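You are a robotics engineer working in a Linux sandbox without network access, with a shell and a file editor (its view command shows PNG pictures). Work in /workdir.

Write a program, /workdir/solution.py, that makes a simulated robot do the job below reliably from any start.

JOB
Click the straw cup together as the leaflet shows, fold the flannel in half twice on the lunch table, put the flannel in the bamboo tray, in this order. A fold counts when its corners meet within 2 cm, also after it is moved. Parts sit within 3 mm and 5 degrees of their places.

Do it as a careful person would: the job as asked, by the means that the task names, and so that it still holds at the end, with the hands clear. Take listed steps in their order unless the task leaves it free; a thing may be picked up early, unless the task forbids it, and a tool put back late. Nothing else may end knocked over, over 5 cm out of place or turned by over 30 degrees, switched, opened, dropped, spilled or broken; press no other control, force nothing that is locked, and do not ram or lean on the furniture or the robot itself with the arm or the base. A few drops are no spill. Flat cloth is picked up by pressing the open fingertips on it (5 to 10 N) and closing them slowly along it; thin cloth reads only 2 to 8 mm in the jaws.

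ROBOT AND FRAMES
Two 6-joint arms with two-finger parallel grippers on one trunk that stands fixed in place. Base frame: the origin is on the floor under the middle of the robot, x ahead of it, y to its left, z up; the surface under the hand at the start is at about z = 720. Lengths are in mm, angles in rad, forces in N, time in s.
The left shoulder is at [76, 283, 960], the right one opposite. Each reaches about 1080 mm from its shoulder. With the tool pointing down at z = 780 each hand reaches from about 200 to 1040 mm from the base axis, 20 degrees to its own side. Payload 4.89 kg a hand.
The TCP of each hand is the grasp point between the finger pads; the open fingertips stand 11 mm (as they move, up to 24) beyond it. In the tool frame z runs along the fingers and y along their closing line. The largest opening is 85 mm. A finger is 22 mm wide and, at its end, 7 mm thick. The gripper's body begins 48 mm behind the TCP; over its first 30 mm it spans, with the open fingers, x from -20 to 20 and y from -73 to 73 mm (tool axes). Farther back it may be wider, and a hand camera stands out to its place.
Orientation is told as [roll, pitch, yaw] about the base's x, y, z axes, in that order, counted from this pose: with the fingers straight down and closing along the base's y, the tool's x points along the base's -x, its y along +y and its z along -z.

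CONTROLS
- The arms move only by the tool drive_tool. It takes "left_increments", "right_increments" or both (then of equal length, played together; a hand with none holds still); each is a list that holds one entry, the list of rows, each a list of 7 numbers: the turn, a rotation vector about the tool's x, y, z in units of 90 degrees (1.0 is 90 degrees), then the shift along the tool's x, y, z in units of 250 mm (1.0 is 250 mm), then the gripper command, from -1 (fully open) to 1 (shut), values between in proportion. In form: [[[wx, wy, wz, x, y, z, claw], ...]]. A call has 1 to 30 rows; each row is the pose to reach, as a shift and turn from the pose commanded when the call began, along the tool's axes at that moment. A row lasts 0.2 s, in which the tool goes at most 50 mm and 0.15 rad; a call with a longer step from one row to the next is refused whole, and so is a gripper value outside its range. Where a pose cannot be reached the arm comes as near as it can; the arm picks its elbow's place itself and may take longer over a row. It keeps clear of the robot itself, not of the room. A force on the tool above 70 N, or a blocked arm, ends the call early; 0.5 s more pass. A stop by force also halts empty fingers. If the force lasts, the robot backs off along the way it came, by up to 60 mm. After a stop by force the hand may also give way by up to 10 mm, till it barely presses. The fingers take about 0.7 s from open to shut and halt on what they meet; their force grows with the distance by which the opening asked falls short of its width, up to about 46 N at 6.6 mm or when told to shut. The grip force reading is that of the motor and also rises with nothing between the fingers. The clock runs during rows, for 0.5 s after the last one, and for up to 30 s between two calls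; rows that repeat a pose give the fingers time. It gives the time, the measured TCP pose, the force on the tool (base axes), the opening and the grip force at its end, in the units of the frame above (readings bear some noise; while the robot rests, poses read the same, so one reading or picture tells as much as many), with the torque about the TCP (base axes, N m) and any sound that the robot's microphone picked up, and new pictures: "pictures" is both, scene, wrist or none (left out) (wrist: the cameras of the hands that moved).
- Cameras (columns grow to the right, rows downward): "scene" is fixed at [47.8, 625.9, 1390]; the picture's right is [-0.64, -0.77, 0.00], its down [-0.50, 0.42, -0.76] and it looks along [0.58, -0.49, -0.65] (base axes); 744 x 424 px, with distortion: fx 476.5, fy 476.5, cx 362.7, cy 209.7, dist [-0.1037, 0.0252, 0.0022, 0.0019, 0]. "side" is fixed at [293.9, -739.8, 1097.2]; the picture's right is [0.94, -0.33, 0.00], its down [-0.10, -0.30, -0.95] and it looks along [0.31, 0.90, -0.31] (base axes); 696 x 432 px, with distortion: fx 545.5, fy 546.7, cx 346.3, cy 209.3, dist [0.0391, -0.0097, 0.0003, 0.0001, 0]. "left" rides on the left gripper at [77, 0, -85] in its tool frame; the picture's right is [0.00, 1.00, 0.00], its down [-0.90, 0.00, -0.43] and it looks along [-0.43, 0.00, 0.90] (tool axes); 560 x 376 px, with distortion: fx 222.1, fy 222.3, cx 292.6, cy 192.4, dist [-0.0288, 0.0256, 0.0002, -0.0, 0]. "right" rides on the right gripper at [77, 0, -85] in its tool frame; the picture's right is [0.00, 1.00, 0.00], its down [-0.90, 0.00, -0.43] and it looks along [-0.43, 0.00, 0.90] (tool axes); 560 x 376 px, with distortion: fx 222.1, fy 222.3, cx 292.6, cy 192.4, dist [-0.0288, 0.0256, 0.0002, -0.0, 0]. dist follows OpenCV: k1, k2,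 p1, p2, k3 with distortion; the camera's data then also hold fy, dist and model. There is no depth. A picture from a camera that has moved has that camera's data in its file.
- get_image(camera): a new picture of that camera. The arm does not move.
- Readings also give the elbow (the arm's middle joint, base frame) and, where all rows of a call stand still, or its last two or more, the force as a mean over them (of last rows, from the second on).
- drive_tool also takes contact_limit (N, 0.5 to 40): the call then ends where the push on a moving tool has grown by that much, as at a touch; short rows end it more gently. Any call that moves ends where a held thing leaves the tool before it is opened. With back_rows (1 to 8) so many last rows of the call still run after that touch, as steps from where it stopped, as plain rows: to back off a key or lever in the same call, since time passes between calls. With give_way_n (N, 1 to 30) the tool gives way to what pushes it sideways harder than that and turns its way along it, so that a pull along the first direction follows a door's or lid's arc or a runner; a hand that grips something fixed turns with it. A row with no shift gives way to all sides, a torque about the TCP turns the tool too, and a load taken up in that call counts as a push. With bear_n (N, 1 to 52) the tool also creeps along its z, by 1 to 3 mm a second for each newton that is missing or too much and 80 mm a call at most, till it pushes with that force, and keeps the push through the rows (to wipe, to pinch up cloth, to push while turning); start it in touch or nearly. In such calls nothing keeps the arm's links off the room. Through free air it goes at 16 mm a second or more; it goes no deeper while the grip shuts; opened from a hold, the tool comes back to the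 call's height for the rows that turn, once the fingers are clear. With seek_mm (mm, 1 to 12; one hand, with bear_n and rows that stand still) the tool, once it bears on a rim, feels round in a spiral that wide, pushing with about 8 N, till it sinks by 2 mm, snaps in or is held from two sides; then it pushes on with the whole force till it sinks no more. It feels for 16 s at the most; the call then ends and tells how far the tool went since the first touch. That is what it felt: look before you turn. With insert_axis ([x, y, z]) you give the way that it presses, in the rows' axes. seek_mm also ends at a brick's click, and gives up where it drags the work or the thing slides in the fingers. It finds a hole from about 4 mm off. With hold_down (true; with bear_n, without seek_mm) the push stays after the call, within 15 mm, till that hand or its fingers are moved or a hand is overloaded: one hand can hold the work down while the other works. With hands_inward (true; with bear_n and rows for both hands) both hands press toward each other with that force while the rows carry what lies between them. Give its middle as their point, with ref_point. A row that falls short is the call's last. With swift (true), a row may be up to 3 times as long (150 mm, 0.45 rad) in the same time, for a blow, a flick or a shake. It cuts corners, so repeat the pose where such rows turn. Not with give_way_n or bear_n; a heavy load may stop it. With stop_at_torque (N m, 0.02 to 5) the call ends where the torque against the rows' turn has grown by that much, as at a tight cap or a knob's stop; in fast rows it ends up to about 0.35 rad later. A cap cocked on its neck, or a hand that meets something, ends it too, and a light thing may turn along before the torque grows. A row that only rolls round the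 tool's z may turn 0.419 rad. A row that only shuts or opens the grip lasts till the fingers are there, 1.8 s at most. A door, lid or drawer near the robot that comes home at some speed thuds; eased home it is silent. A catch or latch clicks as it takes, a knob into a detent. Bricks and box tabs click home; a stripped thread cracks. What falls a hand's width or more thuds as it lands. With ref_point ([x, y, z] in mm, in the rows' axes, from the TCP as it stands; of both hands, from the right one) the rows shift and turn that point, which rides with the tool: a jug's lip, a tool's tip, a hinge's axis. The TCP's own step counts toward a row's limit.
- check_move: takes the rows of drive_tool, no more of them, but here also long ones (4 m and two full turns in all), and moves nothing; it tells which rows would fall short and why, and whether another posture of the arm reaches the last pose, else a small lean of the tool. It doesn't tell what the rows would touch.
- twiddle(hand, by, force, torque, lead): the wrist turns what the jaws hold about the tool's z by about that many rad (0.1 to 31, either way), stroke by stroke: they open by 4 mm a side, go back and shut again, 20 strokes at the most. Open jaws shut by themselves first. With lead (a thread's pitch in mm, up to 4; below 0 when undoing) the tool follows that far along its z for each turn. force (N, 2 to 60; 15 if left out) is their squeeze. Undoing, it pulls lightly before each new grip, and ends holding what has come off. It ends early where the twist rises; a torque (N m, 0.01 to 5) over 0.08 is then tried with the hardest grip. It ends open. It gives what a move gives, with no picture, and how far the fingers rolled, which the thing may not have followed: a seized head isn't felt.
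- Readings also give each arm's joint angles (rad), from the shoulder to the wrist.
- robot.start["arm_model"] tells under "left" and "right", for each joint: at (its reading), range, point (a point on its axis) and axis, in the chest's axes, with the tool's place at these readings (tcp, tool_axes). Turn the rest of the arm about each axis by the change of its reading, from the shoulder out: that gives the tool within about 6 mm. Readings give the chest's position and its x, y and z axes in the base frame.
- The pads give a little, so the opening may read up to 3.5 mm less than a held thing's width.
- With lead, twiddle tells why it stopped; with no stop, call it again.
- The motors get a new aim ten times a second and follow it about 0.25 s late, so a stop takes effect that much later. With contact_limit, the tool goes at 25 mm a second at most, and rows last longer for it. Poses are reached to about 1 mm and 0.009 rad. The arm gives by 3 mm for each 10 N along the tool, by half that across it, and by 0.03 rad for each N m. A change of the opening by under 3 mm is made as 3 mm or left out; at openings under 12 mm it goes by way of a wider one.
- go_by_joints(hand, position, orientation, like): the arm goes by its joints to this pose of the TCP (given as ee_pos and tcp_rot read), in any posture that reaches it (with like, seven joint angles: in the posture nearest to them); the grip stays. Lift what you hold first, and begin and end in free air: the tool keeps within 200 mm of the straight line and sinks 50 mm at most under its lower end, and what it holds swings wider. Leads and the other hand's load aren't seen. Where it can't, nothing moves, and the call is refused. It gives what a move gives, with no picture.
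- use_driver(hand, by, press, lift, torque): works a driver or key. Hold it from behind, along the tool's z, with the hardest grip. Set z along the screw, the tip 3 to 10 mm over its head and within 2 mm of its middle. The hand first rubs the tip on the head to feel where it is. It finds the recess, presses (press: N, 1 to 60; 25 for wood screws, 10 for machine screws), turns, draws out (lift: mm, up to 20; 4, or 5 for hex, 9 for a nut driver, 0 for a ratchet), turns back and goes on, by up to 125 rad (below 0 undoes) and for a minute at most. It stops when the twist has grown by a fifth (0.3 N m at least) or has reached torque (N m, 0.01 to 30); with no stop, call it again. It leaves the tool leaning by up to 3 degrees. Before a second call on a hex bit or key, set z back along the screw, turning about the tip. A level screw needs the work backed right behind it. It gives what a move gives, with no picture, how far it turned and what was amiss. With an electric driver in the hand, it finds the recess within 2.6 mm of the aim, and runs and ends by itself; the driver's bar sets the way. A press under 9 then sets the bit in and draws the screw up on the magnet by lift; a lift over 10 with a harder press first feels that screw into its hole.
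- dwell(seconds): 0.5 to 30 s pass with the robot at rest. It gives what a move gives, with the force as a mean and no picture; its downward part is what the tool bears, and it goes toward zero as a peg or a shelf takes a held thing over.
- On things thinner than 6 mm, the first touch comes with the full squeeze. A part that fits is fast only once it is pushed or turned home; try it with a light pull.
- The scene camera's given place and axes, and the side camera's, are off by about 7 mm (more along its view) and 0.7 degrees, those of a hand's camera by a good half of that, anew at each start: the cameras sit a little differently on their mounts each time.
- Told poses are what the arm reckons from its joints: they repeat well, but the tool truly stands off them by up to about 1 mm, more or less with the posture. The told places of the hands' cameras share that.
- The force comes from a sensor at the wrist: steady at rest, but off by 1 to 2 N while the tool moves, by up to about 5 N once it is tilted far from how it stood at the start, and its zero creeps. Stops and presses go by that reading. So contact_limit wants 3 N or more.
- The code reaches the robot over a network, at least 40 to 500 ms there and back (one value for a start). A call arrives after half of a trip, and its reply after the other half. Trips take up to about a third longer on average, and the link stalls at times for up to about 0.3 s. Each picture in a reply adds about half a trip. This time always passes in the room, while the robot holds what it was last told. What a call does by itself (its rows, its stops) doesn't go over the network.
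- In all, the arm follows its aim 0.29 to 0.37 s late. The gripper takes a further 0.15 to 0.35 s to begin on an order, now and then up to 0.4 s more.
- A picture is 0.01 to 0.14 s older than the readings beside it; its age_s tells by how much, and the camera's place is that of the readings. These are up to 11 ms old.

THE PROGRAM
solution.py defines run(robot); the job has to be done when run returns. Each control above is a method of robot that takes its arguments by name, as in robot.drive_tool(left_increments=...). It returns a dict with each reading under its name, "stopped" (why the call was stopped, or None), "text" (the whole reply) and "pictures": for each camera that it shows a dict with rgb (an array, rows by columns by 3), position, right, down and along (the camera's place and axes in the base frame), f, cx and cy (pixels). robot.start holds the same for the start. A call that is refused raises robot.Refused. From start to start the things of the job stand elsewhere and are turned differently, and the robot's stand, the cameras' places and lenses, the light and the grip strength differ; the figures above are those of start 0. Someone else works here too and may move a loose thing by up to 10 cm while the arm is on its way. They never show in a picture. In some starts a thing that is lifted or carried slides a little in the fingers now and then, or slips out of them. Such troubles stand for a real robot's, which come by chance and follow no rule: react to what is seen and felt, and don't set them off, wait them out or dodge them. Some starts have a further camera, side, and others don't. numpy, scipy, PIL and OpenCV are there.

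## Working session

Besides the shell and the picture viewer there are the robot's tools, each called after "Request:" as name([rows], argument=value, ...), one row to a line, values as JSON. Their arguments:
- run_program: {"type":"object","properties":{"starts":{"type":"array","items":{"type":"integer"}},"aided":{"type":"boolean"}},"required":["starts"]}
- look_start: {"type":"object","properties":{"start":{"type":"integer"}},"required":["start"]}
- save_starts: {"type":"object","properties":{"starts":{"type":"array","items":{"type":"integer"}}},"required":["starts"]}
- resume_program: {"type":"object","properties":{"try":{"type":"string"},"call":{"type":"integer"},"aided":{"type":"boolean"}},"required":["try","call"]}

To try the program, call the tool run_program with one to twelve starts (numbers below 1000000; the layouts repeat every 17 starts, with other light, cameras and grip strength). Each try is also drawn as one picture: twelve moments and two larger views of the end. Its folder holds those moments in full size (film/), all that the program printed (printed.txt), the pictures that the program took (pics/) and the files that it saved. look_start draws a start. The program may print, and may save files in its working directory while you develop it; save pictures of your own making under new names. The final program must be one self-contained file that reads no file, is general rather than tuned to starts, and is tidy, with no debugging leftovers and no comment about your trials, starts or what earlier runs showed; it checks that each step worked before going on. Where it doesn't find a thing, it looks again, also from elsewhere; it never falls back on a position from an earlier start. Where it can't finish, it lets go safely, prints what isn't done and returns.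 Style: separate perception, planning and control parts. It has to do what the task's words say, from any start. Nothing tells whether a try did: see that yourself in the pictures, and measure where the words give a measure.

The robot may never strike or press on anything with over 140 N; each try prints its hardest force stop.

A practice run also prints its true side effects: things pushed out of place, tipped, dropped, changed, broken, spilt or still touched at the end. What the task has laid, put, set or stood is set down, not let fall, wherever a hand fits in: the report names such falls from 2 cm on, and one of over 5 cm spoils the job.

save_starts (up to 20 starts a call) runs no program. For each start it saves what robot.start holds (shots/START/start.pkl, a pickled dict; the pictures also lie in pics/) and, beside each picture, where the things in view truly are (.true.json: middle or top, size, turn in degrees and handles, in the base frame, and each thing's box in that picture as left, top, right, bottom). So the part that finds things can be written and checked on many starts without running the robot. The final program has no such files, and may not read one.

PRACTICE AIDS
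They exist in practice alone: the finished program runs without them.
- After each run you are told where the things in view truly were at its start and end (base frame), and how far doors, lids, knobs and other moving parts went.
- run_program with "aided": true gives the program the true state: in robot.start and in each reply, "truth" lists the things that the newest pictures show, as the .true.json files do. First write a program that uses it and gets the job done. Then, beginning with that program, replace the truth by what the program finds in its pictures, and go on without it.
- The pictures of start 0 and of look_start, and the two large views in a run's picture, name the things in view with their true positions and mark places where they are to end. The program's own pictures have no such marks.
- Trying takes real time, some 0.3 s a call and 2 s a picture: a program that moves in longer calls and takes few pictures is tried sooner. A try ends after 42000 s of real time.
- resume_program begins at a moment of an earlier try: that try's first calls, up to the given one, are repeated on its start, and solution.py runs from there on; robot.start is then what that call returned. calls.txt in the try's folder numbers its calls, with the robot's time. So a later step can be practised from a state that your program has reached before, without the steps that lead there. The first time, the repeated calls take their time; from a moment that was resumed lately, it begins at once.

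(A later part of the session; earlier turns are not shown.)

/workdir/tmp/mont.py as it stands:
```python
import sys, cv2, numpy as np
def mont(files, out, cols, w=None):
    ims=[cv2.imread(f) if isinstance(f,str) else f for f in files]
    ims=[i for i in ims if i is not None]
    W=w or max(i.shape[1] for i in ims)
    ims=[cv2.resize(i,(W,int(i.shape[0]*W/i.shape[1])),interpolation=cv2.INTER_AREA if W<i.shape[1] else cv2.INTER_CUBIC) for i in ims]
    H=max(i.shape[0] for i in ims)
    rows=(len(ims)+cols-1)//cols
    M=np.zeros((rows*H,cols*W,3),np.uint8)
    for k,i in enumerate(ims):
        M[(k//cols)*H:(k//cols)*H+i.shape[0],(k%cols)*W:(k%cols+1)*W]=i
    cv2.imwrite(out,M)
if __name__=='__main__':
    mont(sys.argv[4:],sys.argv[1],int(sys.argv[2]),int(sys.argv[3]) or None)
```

View /workdir/tmp/a.png

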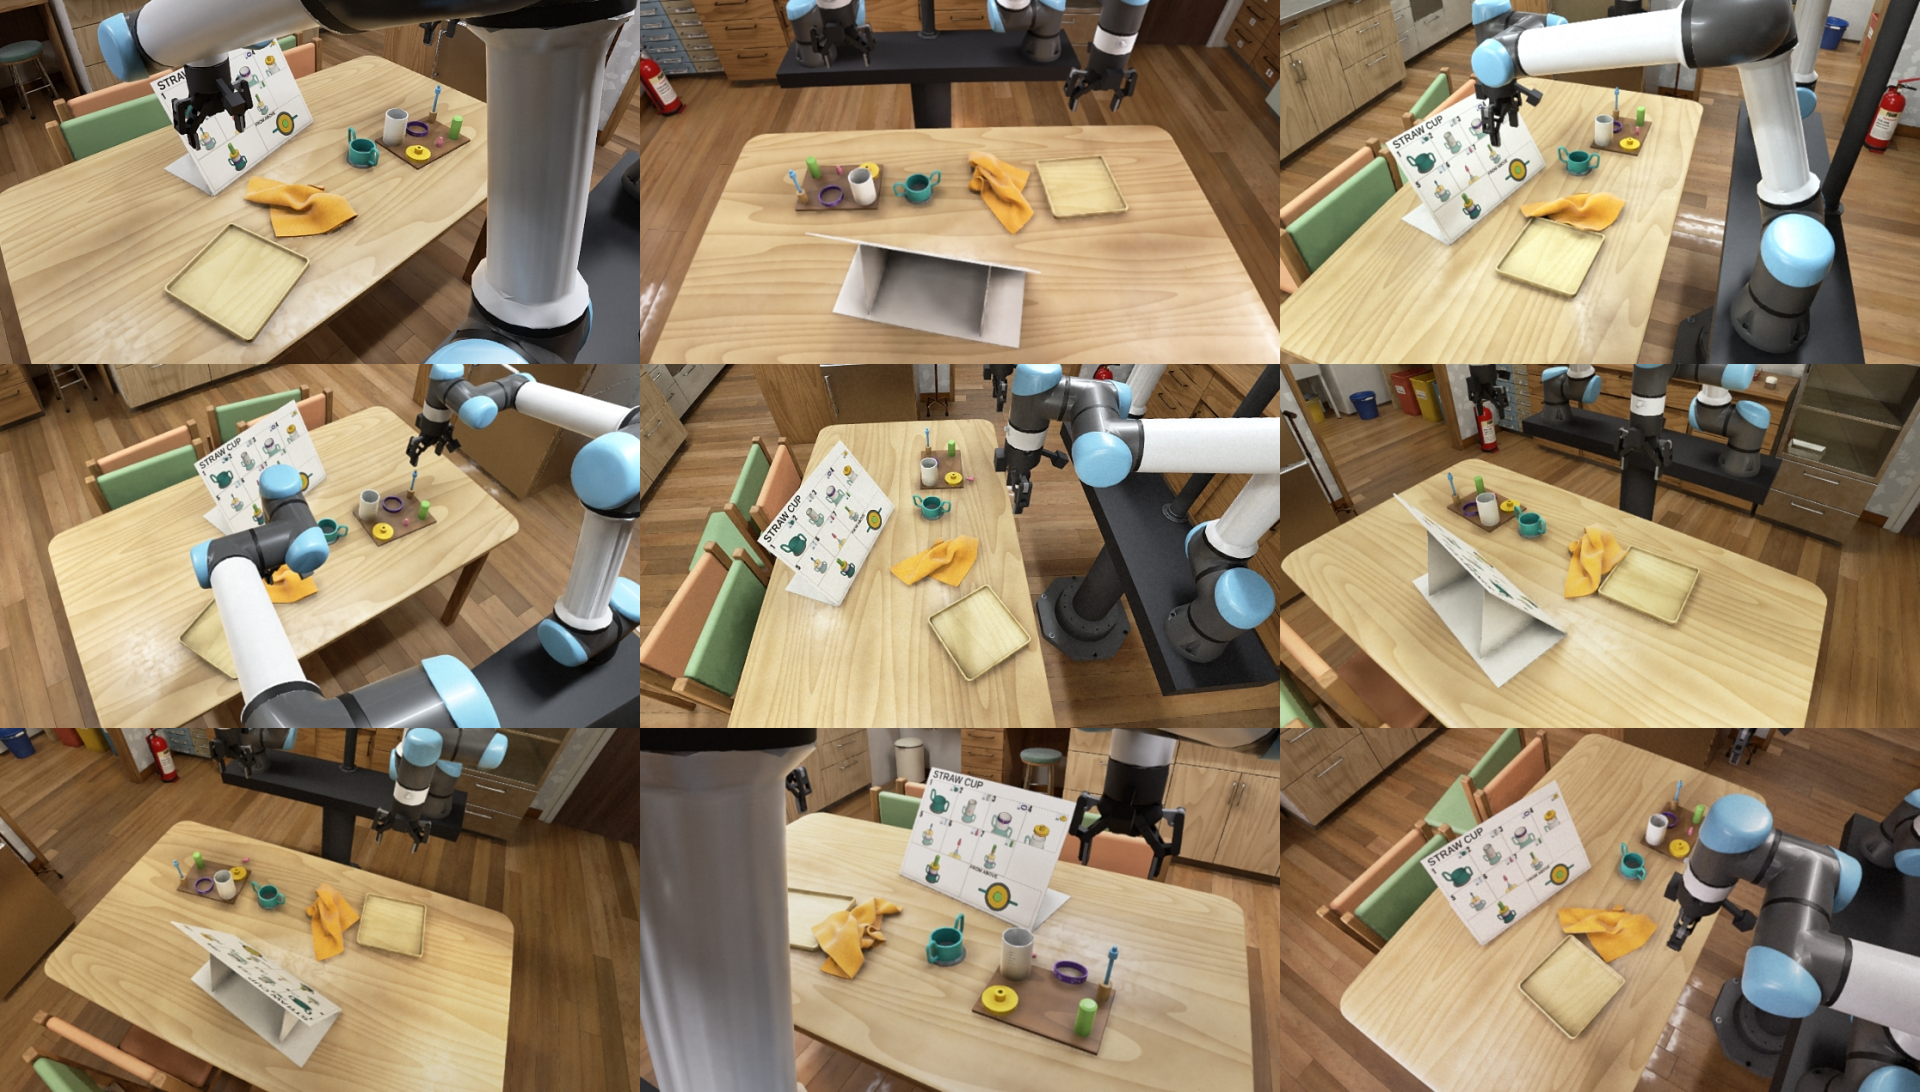

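View /workdir/tmp/b.png

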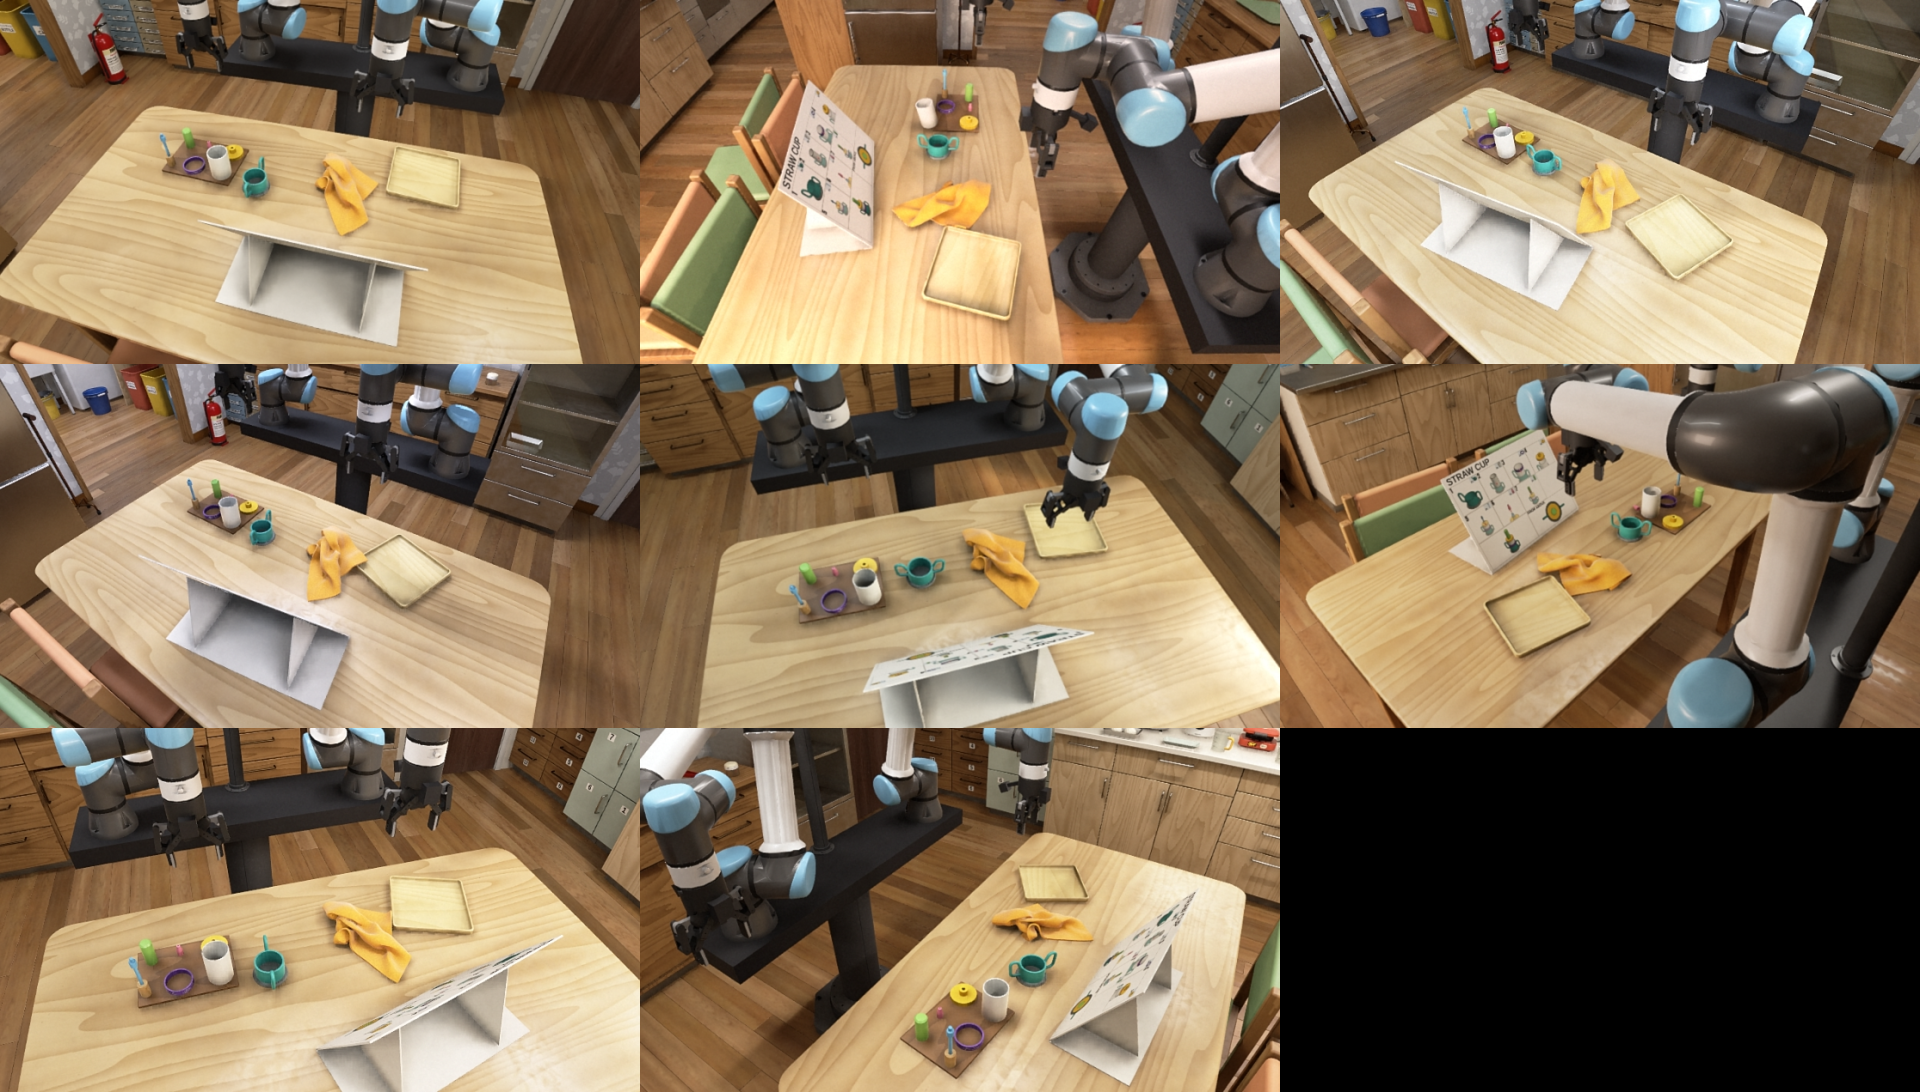

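```bash
cd /workdir; python3 - <<'E'
import json,pickle,glob
for s in range(17):
    T={}
    for f in glob.glob(f'shots/{s}/pics/*.true.json'):
        for t in json.load(open(f))['things']: T[t['name']]=t
    d=pickle.load(open(f'shots/{s}/start.pkl','rb'))
    print('==',s,d['left_ee_pos'],d['left_tcp_rot'],d['right_ee_pos'],d['right_tcp_rot'],d['chest position'],{c:(p['rgb'].shape,p['f']) for c,p in d['pictures'].items()})
    for n,t in T.items():
        if n=='flannel': print('  ',n,t['centre'],t['own_corners'],t['top_z'],t['lies_open'])
        elif n=='cloth tray': pass
        else: print('  ',n[:14],t.get('centre',t.get('top')),t['yaw'], t['size'] if s in(0,1) else '',end=';')
    print()
E
```

```text
== 0 [648.5, 355.4, 968.9] [0.0, -0.002, 0.0] [607.9, -242.9, 1029.6] [0.0, 0.0, 0.0] [0.1, 0.1, 960.1] {'scene': ((424, 744, 3), 476.5), 'right': ((376, 560, 3), 222.1), 'left': ((376, 560, 3), 222.1), 'side': ((432, 696, 3), 545.5)}
   two-handled cu [649.0, -45.0, 756.0] -11.0 [140.0, 84.0, 72.0];   white cup line [646.0, -169.0, 773.0] -93.0 [60.0, 60.0, 90.0];   purple name ba [639.0, -264.0, 735.0] -93.0 [67.0, 67.0, 14.0];   blue straw [644.0, -342.0, 790.0] -93.0 [16.0, 16.0, 124.0];   yellow cup lid [556.0, -168.0, 742.0] -93.0 [66.0, 66.0, 28.0];   pink mouthpiec [548.0, -252.0, 743.0] -93.0 [15.0, 15.0, 30.0];   green straw co [549.0, -322.0, 762.0] -93.0 [29.0, 29.0, 68.0];   flannel [595.0, 195.0, 738.0] [[499.0, 207.0, 723.0], [582.0, 133.0, 723.0], [771.0, 226.0, 723.0], [561.0, 301.0, 725.0]] 775.0 0.38
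   lunch table [750.0, 100.0, 720.0] 180.0 [760.0, 1360.0];   bamboo tray [519.0, 421.0, 729.0] -70.0 [210.0, 210.0, 18.0];   cup parts boar [598.0, -245.0, 742.0] -93.0 [230.0, 165.0, 45.0];   straw cup leaf [914.0, 163.0, 853.0] -75.0 [420.0, 193.0, 265.0];
== 1 [690.1, 389.9, 1032.8] [0.0, 0.0, -0.002] [532.6, -174.8, 1060.6] [0.0, 0.0, -0.002] [-0.2, -0.1, 960.2] {'scene': ((424, 744, 3), 454.0), 'right': ((376, 560, 3), 222.1), 'left': ((376, 560, 3), 222.1), 'side': ((432, 696, 3), 586.0)}
   two-handled cu [673.0, -20.0, 756.0] 111.0 [140.0, 84.0, 72.0];   white cup line [690.0, -167.0, 773.0] -90.0 [60.0, 60.0, 90.0];   purple name ba [687.0, -263.0, 735.0] -90.0 [67.0, 67.0, 14.0];   blue straw [695.0, -340.0, 790.0] -90.0 [16.0, 16.0, 124.0];   yellow cup lid [600.0, -170.0, 742.0] -90.0 [66.0, 66.0, 28.0];   pink mouthpiec [595.0, -255.0, 743.0] -90.0 [15.0, 15.0, 30.0];   green straw co [600.0, -325.0, 762.0] -90.0 [29.0, 29.0, 68.0];   flannel [645.0, 195.0, 738.0] [[549.0, 207.0, 723.0], [632.0, 133.0, 723.0], [821.0, 226.0, 723.0], [611.0, 301.0, 725.0]] 775.0 0.38
   lunch table [800.0, 100.0, 720.0] 180.0 [760.0, 1360.0];   bamboo tray [665.0, 436.0, 729.0] -86.0 [210.0, 210.0, 18.0];   cup parts boar [645.0, -245.0, 742.0] -90.0 [230.0, 165.0, 45.0];
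== 2 [692.9, 251.3, 1015.5] [0.0, 0.0, 0.0] [525.2, -195.8, 1070.4] [0.002, 0.0, 0.0] [0.0, 0.1, 960.0] {'scene': ((424, 744, 3), 526.4), 'right': ((376, 560, 3), 222.1), 'left': ((376, 560, 3), 222.1), 'side': ((432, 696, 3), 586.0)}
   two-handled cu [623.0, -55.0, 756.0] -2.0 ;   white cup line [590.0, -217.0, 773.0] -90.0 ;   purple name ba [587.0, -313.0, 735.0] -90.0 ;   blue straw [595.0, -390.0, 790.0] -90.0 ;   yellow cup lid [500.0, -220.0, 742.0] -90.0 ;   pink mouthpiec [495.0, -305.0, 743.0] -90.0 ;   green straw co [500.0, -375.0, 762.0] -90.0 ;   flannel [545.0, 143.0, 740.0] [[450.0, 157.0, 723.0], [532.0, 83.0, 723.0], [719.0, 177.0, 723.0], [507.0, 241.0, 757.0]] 774.0 0.35
   lunch table [700.0, 50.0, 720.0] -180.0 ;   straw cup leaf [868.0, 147.0, 853.0] -104.0 ;   bamboo tray [563.0, 322.0, 729.0] -93.0 ;   cup parts boar [545.0, -295.0, 742.0] -90.0 ;
== 3 [523.5, 200.7, 1021.5] [0.0, 0.0, -0.002] [672.4, -337.0, 999.0] [0.0, 0.0, 0.0] [0.1, 0.2, 960.0] {'scene': ((424, 744, 3), 526.4), 'right': ((376, 560, 3), 222.1), 'left': ((376, 560, 3), 222.1), 'side': ((432, 696, 3), 574.7)}
   two-handled cu [764.0, -62.0, 756.0] -139.0 ;   white cup line [761.0, -222.0, 773.0] -95.0 ;   purple name ba [750.0, -317.0, 735.0] -95.0 ;   blue straw [752.0, -395.0, 790.0] -95.0 ;   yellow cup lid [671.0, -218.0, 742.0] -95.0 ;   pink mouthpiec [659.0, -302.0, 743.0] -95.0 ;   green straw co [658.0, -372.0, 762.0] -95.0 ;   flannel [695.0, 145.0, 738.0] [[599.0, 157.0, 723.0], [682.0, 83.0, 723.0], [871.0, 176.0, 723.0], [661.0, 251.0, 725.0]] 775.0 0.38
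   lunch table [850.0, 50.0, 720.0] 180.0 ;   cup parts boar [710.0, -296.0, 742.0] -95.0 ;   bamboo tray [612.0, 354.0, 729.0] -65.0 ;
== 4 [534.2, 170.1, 1072.8] [0.0, 0.0, 0.0] [501.5, -318.5, 1026.5] [0.0, 0.0, 0.0] [-0.0, -0.1, 960.0] {'scene': ((424, 744, 3), 394.9), 'right': ((376, 560, 3), 222.1), 'left': ((376, 560, 3), 222.1), 'side': ((432, 696, 3), 485.8)}
   two-handled cu [733.0, -114.0, 756.0] 162.0 ;   white cup line [740.0, -267.0, 773.0] -90.0 ;   purple name ba [737.0, -363.0, 735.0] -90.0 ;   blue straw [745.0, -440.0, 790.0] -90.0 ;   yellow cup lid [650.0, -270.0, 742.0] -90.0 ;   pink mouthpiec [586.0, -273.0, 728.0] -20.0 ;   green straw co [650.0, -425.0, 762.0] -90.0 ;   flannel [695.0, 95.0, 738.0] [[599.0, 107.0, 723.0], [682.0, 33.0, 723.0], [871.0, 127.0, 723.0], [661.0, 202.0, 725.0]] 775.0 0.38
   lunch table [850.0, 0.0, 720.0] -180.0 ;   cup parts boar [695.0, -345.0, 742.0] -90.0 ;   bamboo tray [611.0, 342.0, 729.0] -60.0 ;
== 5 [598.5, 271.7, 980.2] [0.0, 0.0, -0.002] [613.3, -237.2, 1026.2] [0.0, 0.0, -0.002] [0.0, -0.1, 959.9] {'scene': ((424, 744, 3), 408.7), 'right': ((376, 560, 3), 222.1), 'left': ((376, 560, 3), 222.1), 'side': ((432, 696, 3), 586.0)}
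   two-handled cu [703.0, -32.0, 756.0] 85.0 ;   white cup line [746.0, -168.0, 773.0] -94.0 ;   purple name ba [736.0, -263.0, 735.0] -94.0 ;   blue straw [739.0, -341.0, 790.0] -94.0 ;   yellow cup lid [656.0, -165.0, 742.0] -94.0 ;   pink mouthpiec [645.0, -249.0, 743.0] -94.0 ;   green straw co [645.0, -319.0, 762.0] -94.0 ;   flannel [696.0, 194.0, 739.0] [[600.0, 207.0, 723.0], [682.0, 133.0, 723.0], [871.0, 224.0, 723.0], [663.0, 288.0, 757.0]] 775.0 0.36
   lunch table [850.0, 100.0, 720.0] 180.0 ;   bamboo tray [705.0, 381.0, 729.0] -86.0 ;   cup parts boar [696.0, -243.0, 742.0] -94.0 ;
== 6 [610.4, 347.5, 1032.9] [0.0, 0.0, 0.0] [525.4, -195.6, 1079.4] [0.0, -0.002, 0.002] [0.0, -0.2, 960.1] {'scene': ((424, 744, 3), 382.6), 'right': ((376, 560, 3), 222.1), 'left': ((376, 560, 3), 222.1), 'side': ((432, 696, 3), 552.3)}
   two-handled cu [713.0, -18.0, 756.0] 83.0 ;   white cup line [745.0, -167.0, 773.0] -84.0 ;   purple name ba [751.0, -263.0, 735.0] -84.0 ;   blue straw [767.0, -339.0, 790.0] -84.0 ;   yellow cup lid [656.0, -179.0, 742.0] -84.0 ;   pink mouthpiec [577.0, -191.0, 728.0] -60.0 ;   green straw co [671.0, -333.0, 762.0] -84.0 ;   flannel [695.0, 195.0, 738.0] [[599.0, 207.0, 723.0], [682.0, 133.0, 723.0], [871.0, 226.0, 723.0], [665.0, 300.0, 724.0]] 775.0 0.37
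   lunch table [850.0, 100.0, 720.0] -180.0 ;   bamboo tray [651.0, 407.0, 729.0] -83.0 ;   cup parts boar [708.0, -249.0, 742.0] -84.0 ;
== 7 [720.2, 251.5, 977.6] [0.0, 0.0, -0.002] [637.8, -470.4, 1037.7] [0.0, 0.0, -0.001] [0.1, 0.1, 960.1] {'scene': ((424, 744, 3), 526.4), 'right': ((376, 560, 3), 222.1), 'left': ((376, 560, 3), 222.1), 'side': ((432, 696, 3), 586.0)}
   two-handled cu [690.0, -163.0, 756.0] 174.0 ;   white cup line [690.0, -317.0, 773.0] -90.0 ;   purple name ba [731.0, -418.0, 734.0] -90.0 ;   blue straw [695.0, -490.0, 790.0] -90.0 ;   yellow cup lid [600.0, -320.0, 742.0] -90.0 ;   pink mouthpiec [755.0, -325.0, 728.0] -67.0 ;   green straw co [600.0, -475.0, 762.0] -90.0 ;   flannel [646.0, 38.0, 741.0] [[523.0, 43.0, 729.0], [632.0, -13.0, 723.0], [795.0, 11.0, 724.0], [627.0, 156.0, 728.0]] 776.0 0.34
   lunch table [800.0, -50.0, 720.0] 180.0 ;   bamboo tray [647.0, 211.0, 729.0] -79.0 ;   cup parts boar [645.0, -395.0, 742.0] -90.0 ;
== 8 [521.7, 324.3, 1059.2] [0.0, 0.0, 0.0] [593.3, -218.6, 1076.7] [-0.002, 0.002, 0.0] [0.2, 0.1, 960.0] {'scene': ((424, 744, 3), 407.5), 'right': ((376, 560, 3), 222.1), 'left': ((376, 560, 3), 222.1), 'side': ((432, 696, 3), 586.0)}
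   two-handled cu [749.0, 29.0, 756.0] -30.0 ;   white cup line [738.0, -119.0, 773.0] -91.0 ;   purple name ba [734.0, -215.0, 735.0] -91.0 ;   blue straw [742.0, -292.0, 790.0] -91.0 ;   yellow cup lid [648.0, -121.0, 742.0] -91.0 ;   pink mouthpiec [642.0, -206.0, 743.0] -91.0 ;   green straw co [647.0, -276.0, 762.0] -91.0 ;   flannel [696.0, 244.0, 739.0] [[599.0, 256.0, 723.0], [682.0, 183.0, 723.0], [871.0, 275.0, 723.0], [661.0, 351.0, 725.0]] 775.0 0.38
   lunch table [850.0, 150.0, 720.0] 180.0 ;   cup parts boar [693.0, -196.0, 742.0] -91.0 ;   bamboo tray [711.0, 452.0, 729.0] -101.0 ;
== 9 [629.2, 116.0, 1003.7] [0.0, 0.0, 0.0] [518.4, -397.9, 994.4] [0.0, 0.0, 0.0] [-0.1, -0.1, 959.9] {'scene': ((424, 744, 3), 425.7), 'right': ((376, 560, 3), 222.1), 'left': ((376, 560, 3), 222.1), 'side': ((432, 696, 3), 477.2)}
   two-handled cu [707.0, -201.0, 756.0] -3.0 ;   white cup line [687.0, -318.0, 773.0] -92.0 ;   purple name ba [681.0, -414.0, 735.0] -92.0 ;   blue straw [686.0, -491.0, 790.0] -92.0 ;   yellow cup lid [597.0, -318.0, 742.0] -92.0 ;   pink mouthpiec [589.0, -402.0, 743.0] -92.0 ;   green straw co [592.0, -472.0, 762.0] -92.0 ;   flannel [645.0, 45.0, 738.0] [[549.0, 57.0, 723.0], [632.0, -17.0, 723.0], [821.0, 77.0, 723.0], [611.0, 152.0, 725.0]] 775.0 0.38
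   lunch table [800.0, -50.0, 720.0] -180.0 ;   cup parts boar [640.0, -394.0, 742.0] -92.0 ;   bamboo tray [546.0, 285.0, 729.0] -93.0 ;   straw cup leaf [978.0, 37.0, 853.0] -90.0 ;
== 10 [513.9, 224.8, 994.1] [0.0, -0.002, 0.001] [634.3, -263.1, 1040.6] [0.0, -0.002, -0.002] [-0.0, 0.0, 960.0] {'scene': ((424, 744, 3), 392.1), 'right': ((376, 560, 3), 222.1), 'left': ((376, 560, 3), 222.1), 'side': ((432, 696, 3), 529.4)}
   two-handled cu [752.0, -77.0, 756.0] -5.0 ;   white cup line [800.0, -220.0, 769.0] 107.0 ;   purple name ba [737.0, -313.0, 735.0] -90.0 ;   blue straw [745.0, -390.0, 790.0] -90.0 ;   yellow cup lid [650.0, -220.0, 742.0] -90.0 ;   pink mouthpiec [645.0, -305.0, 743.0] -90.0 ;   green straw co [650.0, -375.0, 762.0] -90.0 ;   flannel [695.0, 145.0, 739.0] [[599.0, 156.0, 723.0], [682.0, 83.0, 723.0], [870.0, 173.0, 723.0], [658.0, 243.0, 744.0]] 775.0 0.37
   lunch table [850.0, 50.0, 720.0] 180.0 ;   cup parts boar [695.0, -295.0, 742.0] -90.0 ;   bamboo tray [637.0, 355.0, 729.0] -103.0 ;
== 11 [668.2, 271.5, 998.7] [0.0, 0.0, -0.001] [546.2, -294.0, 1032.1] [0.0, 0.0, 0.0] [0.1, -0.1, 960.1] {'scene': ((424, 744, 3), 415.4), 'right': ((376, 560, 3), 222.1), 'left': ((376, 560, 3), 222.1), 'side': ((432, 696, 3), 536.2)}
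   two-handled cu [714.0, -121.0, 756.0] 93.0 ;   white cup line [740.0, -267.0, 773.0] -90.0 ;   purple name ba [737.0, -363.0, 735.0] -90.0 ;   blue straw [745.0, -440.0, 790.0] -90.0 ;   yellow cup lid [650.0, -270.0, 742.0] -90.0 ;   pink mouthpiec [645.0, -355.0, 743.0] -90.0 ;   green straw co [650.0, -425.0, 762.0] -90.0 ;   flannel [695.0, 95.0, 738.0] [[599.0, 107.0, 723.0], [682.0, 33.0, 723.0], [871.0, 127.0, 723.0], [661.0, 202.0, 725.0]] 775.0 0.38
   lunch table [850.0, 0.0, 720.0] -180.0 ;   bamboo tray [718.0, 350.0, 729.0] -112.0 ;   cup parts boar [695.0, -345.0, 742.0] -90.0 ;
== 12 [578.6, 300.5, 1002.4] [0.0, 0.0, -0.002] [534.8, -167.2, 1064.5] [0.002, -0.002, 0.0] [0.0, 0.1, 960.1] {'scene': ((424, 744, 3), 381.8), 'right': ((376, 560, 3), 222.1), 'left': ((376, 560, 3), 222.1), 'side': ((432, 696, 3), 499.9)}
   two-handled cu [682.0, 9.0, 756.0] -168.0 ;   white cup line [690.0, -117.0, 773.0] -90.0 ;   purple name ba [687.0, -213.0, 735.0] -90.0 ;   blue straw [695.0, -290.0, 790.0] -90.0 ;   yellow cup lid [600.0, -120.0, 742.0] -90.0 ;   pink mouthpiec [595.0, -205.0, 743.0] -90.0 ;   green straw co [600.0, -275.0, 762.0] -90.0 ;   flannel [645.0, 245.0, 740.0] [[550.0, 258.0, 723.0], [632.0, 183.0, 723.0], [820.0, 278.0, 723.0], [613.0, 352.0, 741.0]] 775.0 0.37
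   lunch table [800.0, 150.0, 720.0] 180.0 ;   bamboo tray [576.0, 444.0, 729.0] -111.0 ;   cup parts boar [645.0, -195.0, 742.0] -90.0 ;   straw cup leaf [982.0, 232.0, 853.0] -81.0 ;
== 13 [700.4, 269.1, 978.9] [-0.002, 0.001, -0.002] [521.8, -204.6, 1053.9] [0.0, 0.0, 0.0] [0.1, -0.0, 960.0] {'scene': ((424, 744, 3), 454.2), 'right': ((376, 560, 3), 222.1), 'left': ((376, 560, 3), 222.1), 'side': ((432, 696, 3), 507.8)}
   two-handled cu [603.0, -72.0, 756.0] 84.0 ;   white cup line [640.0, -217.0, 773.0] -90.0 ;   purple name ba [637.0, -313.0, 735.0] -90.0 ;   blue straw [645.0, -390.0, 790.0] -90.0 ;   yellow cup lid [550.0, -220.0, 742.0] -90.0 ;   pink mouthpiec [545.0, -305.0, 743.0] -90.0 ;   green straw co [550.0, -375.0, 762.0] -90.0 ;   flannel [595.0, 145.0, 738.0] [[499.0, 157.0, 723.0], [582.0, 83.0, 723.0], [771.0, 176.0, 723.0], [561.0, 251.0, 725.0]] 775.0 0.38
   lunch table [750.0, 50.0, 720.0] 180.0 ;   bamboo tray [535.0, 386.0, 729.0] -96.0 ;   cup parts boar [595.0, -295.0, 742.0] -90.0 ;   straw cup leaf [922.0, -15.0, 853.0] -89.0 ;
== 14 [533.8, 172.8, 1074.5] [0.0, 0.0, 0.001] [545.9, -324.3, 1039.5] [0.0, 0.0, 0.0] [-0.0, 0.0, 960.1] {'scene': ((424, 744, 3), 526.4), 'right': ((376, 560, 3), 222.1), 'left': ((376, 560, 3), 222.1), 'side': ((432, 696, 3), 586.0)}
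   two-handled cu [623.0, -136.0, 756.0] 17.0 ;   white cup line [640.0, -267.0, 773.0] -90.0 ;   purple name ba [637.0, -363.0, 735.0] -90.0 ;   blue straw [645.0, -440.0, 790.0] -90.0 ;   yellow cup lid [550.0, -270.0, 742.0] -90.0 ;   pink mouthpiec [699.0, -269.0, 728.0] -23.0 ;   green straw co [550.0, -425.0, 762.0] -90.0 ;   flannel [596.0, 94.0, 739.0] [[500.0, 107.0, 723.0], [582.0, 33.0, 723.0], [770.0, 128.0, 723.0], [566.0, 200.0, 724.0]] 775.0 0.36
   lunch table [750.0, 0.0, 720.0] -180.0 ;   cup parts boar [595.0, -345.0, 742.0] -90.0 ;   bamboo tray [584.0, 307.0, 729.0] -105.0 ;
== 15 [677.3, 271.6, 1049.3] [0.0, 0.002, 0.0] [592.5, -167.8, 1001.7] [0.0, 0.0, -0.002] [-0.0, -0.0, 960.1] {'scene': ((424, 744, 3), 505.9), 'right': ((376, 560, 3), 222.1), 'left': ((376, 560, 3), 222.1), 'side': ((432, 696, 3), 529.0)}
   two-handled cu [709.0, -54.0, 756.0] 176.0 ;   white cup line [690.0, -167.0, 773.0] -90.0 ;   purple name ba [687.0, -263.0, 735.0] -90.0 ;   blue straw [695.0, -340.0, 790.0] -90.0 ;   yellow cup lid [600.0, -170.0, 742.0] -90.0 ;   pink mouthpiec [595.0, -255.0, 743.0] -90.0 ;   green straw co [600.0, -325.0, 762.0] -90.0 ;   flannel [645.0, 195.0, 739.0] [[550.0, 207.0, 723.0], [632.0, 133.0, 723.0], [819.0, 223.0, 723.0], [607.0, 297.0, 740.0]] 775.0 0.36
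   lunch table [800.0, 100.0, 720.0] 180.0 ;   cup parts boar [645.0, -245.0, 742.0] -90.0 ;   bamboo tray [599.0, 415.0, 729.0] -111.0 ;   straw cup leaf [974.0, 219.0, 853.0] -77.0 ;
== 16 [599.1, 196.3, 991.0] [0.0, 0.0, 0.0] [372.2, -637.6, 1037.0] [0.0, 0.002, 0.003] [-0.1, 0.2, 960.1] {'scene': ((424, 744, 3), 518.0), 'right': ((376, 560, 3), 222.1), 'left': ((376, 560, 3), 222.1), 'side': ((432, 696, 3), 586.0)}
   two-handled cu [776.0, -101.0, 756.0] -129.0 ;   white cup line [755.0, -272.0, 773.0] -96.0 ;   purple name ba [742.0, -367.0, 735.0] -96.0 ;   blue straw [742.0, -445.0, 790.0] -96.0 ;   yellow cup lid [665.0, -265.0, 742.0] -96.0 ;   pink mouthpiec [651.0, -349.0, 743.0] -96.0 ;   green straw co [649.0, -419.0, 762.0] -96.0 ;   flannel [695.0, 95.0, 738.0] [[599.0, 107.0, 723.0], [682.0, 33.0, 723.0], [871.0, 126.0, 723.0], [661.0, 201.0, 725.0]] 775.0 0.38
   lunch table [850.0, 0.0, 720.0] 180.0 ;   bamboo tray [654.0, 338.0, 729.0] -57.0 ;
```

```bash
cd /workdir; python3 tmp/mont.py tmp/a.png 4 480 shots/{0,1,2,3,4,5,6,7,8,9,10,11,12,13,14,15}/pics/000_left.png; python3 tmp/mont.py tmp/b.png 4 480 shots/{0,1,2,3,4,5,6,7,8,9,10,11,12,13,14,15}/pics/000_right.png
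```

```text
(no output)
```

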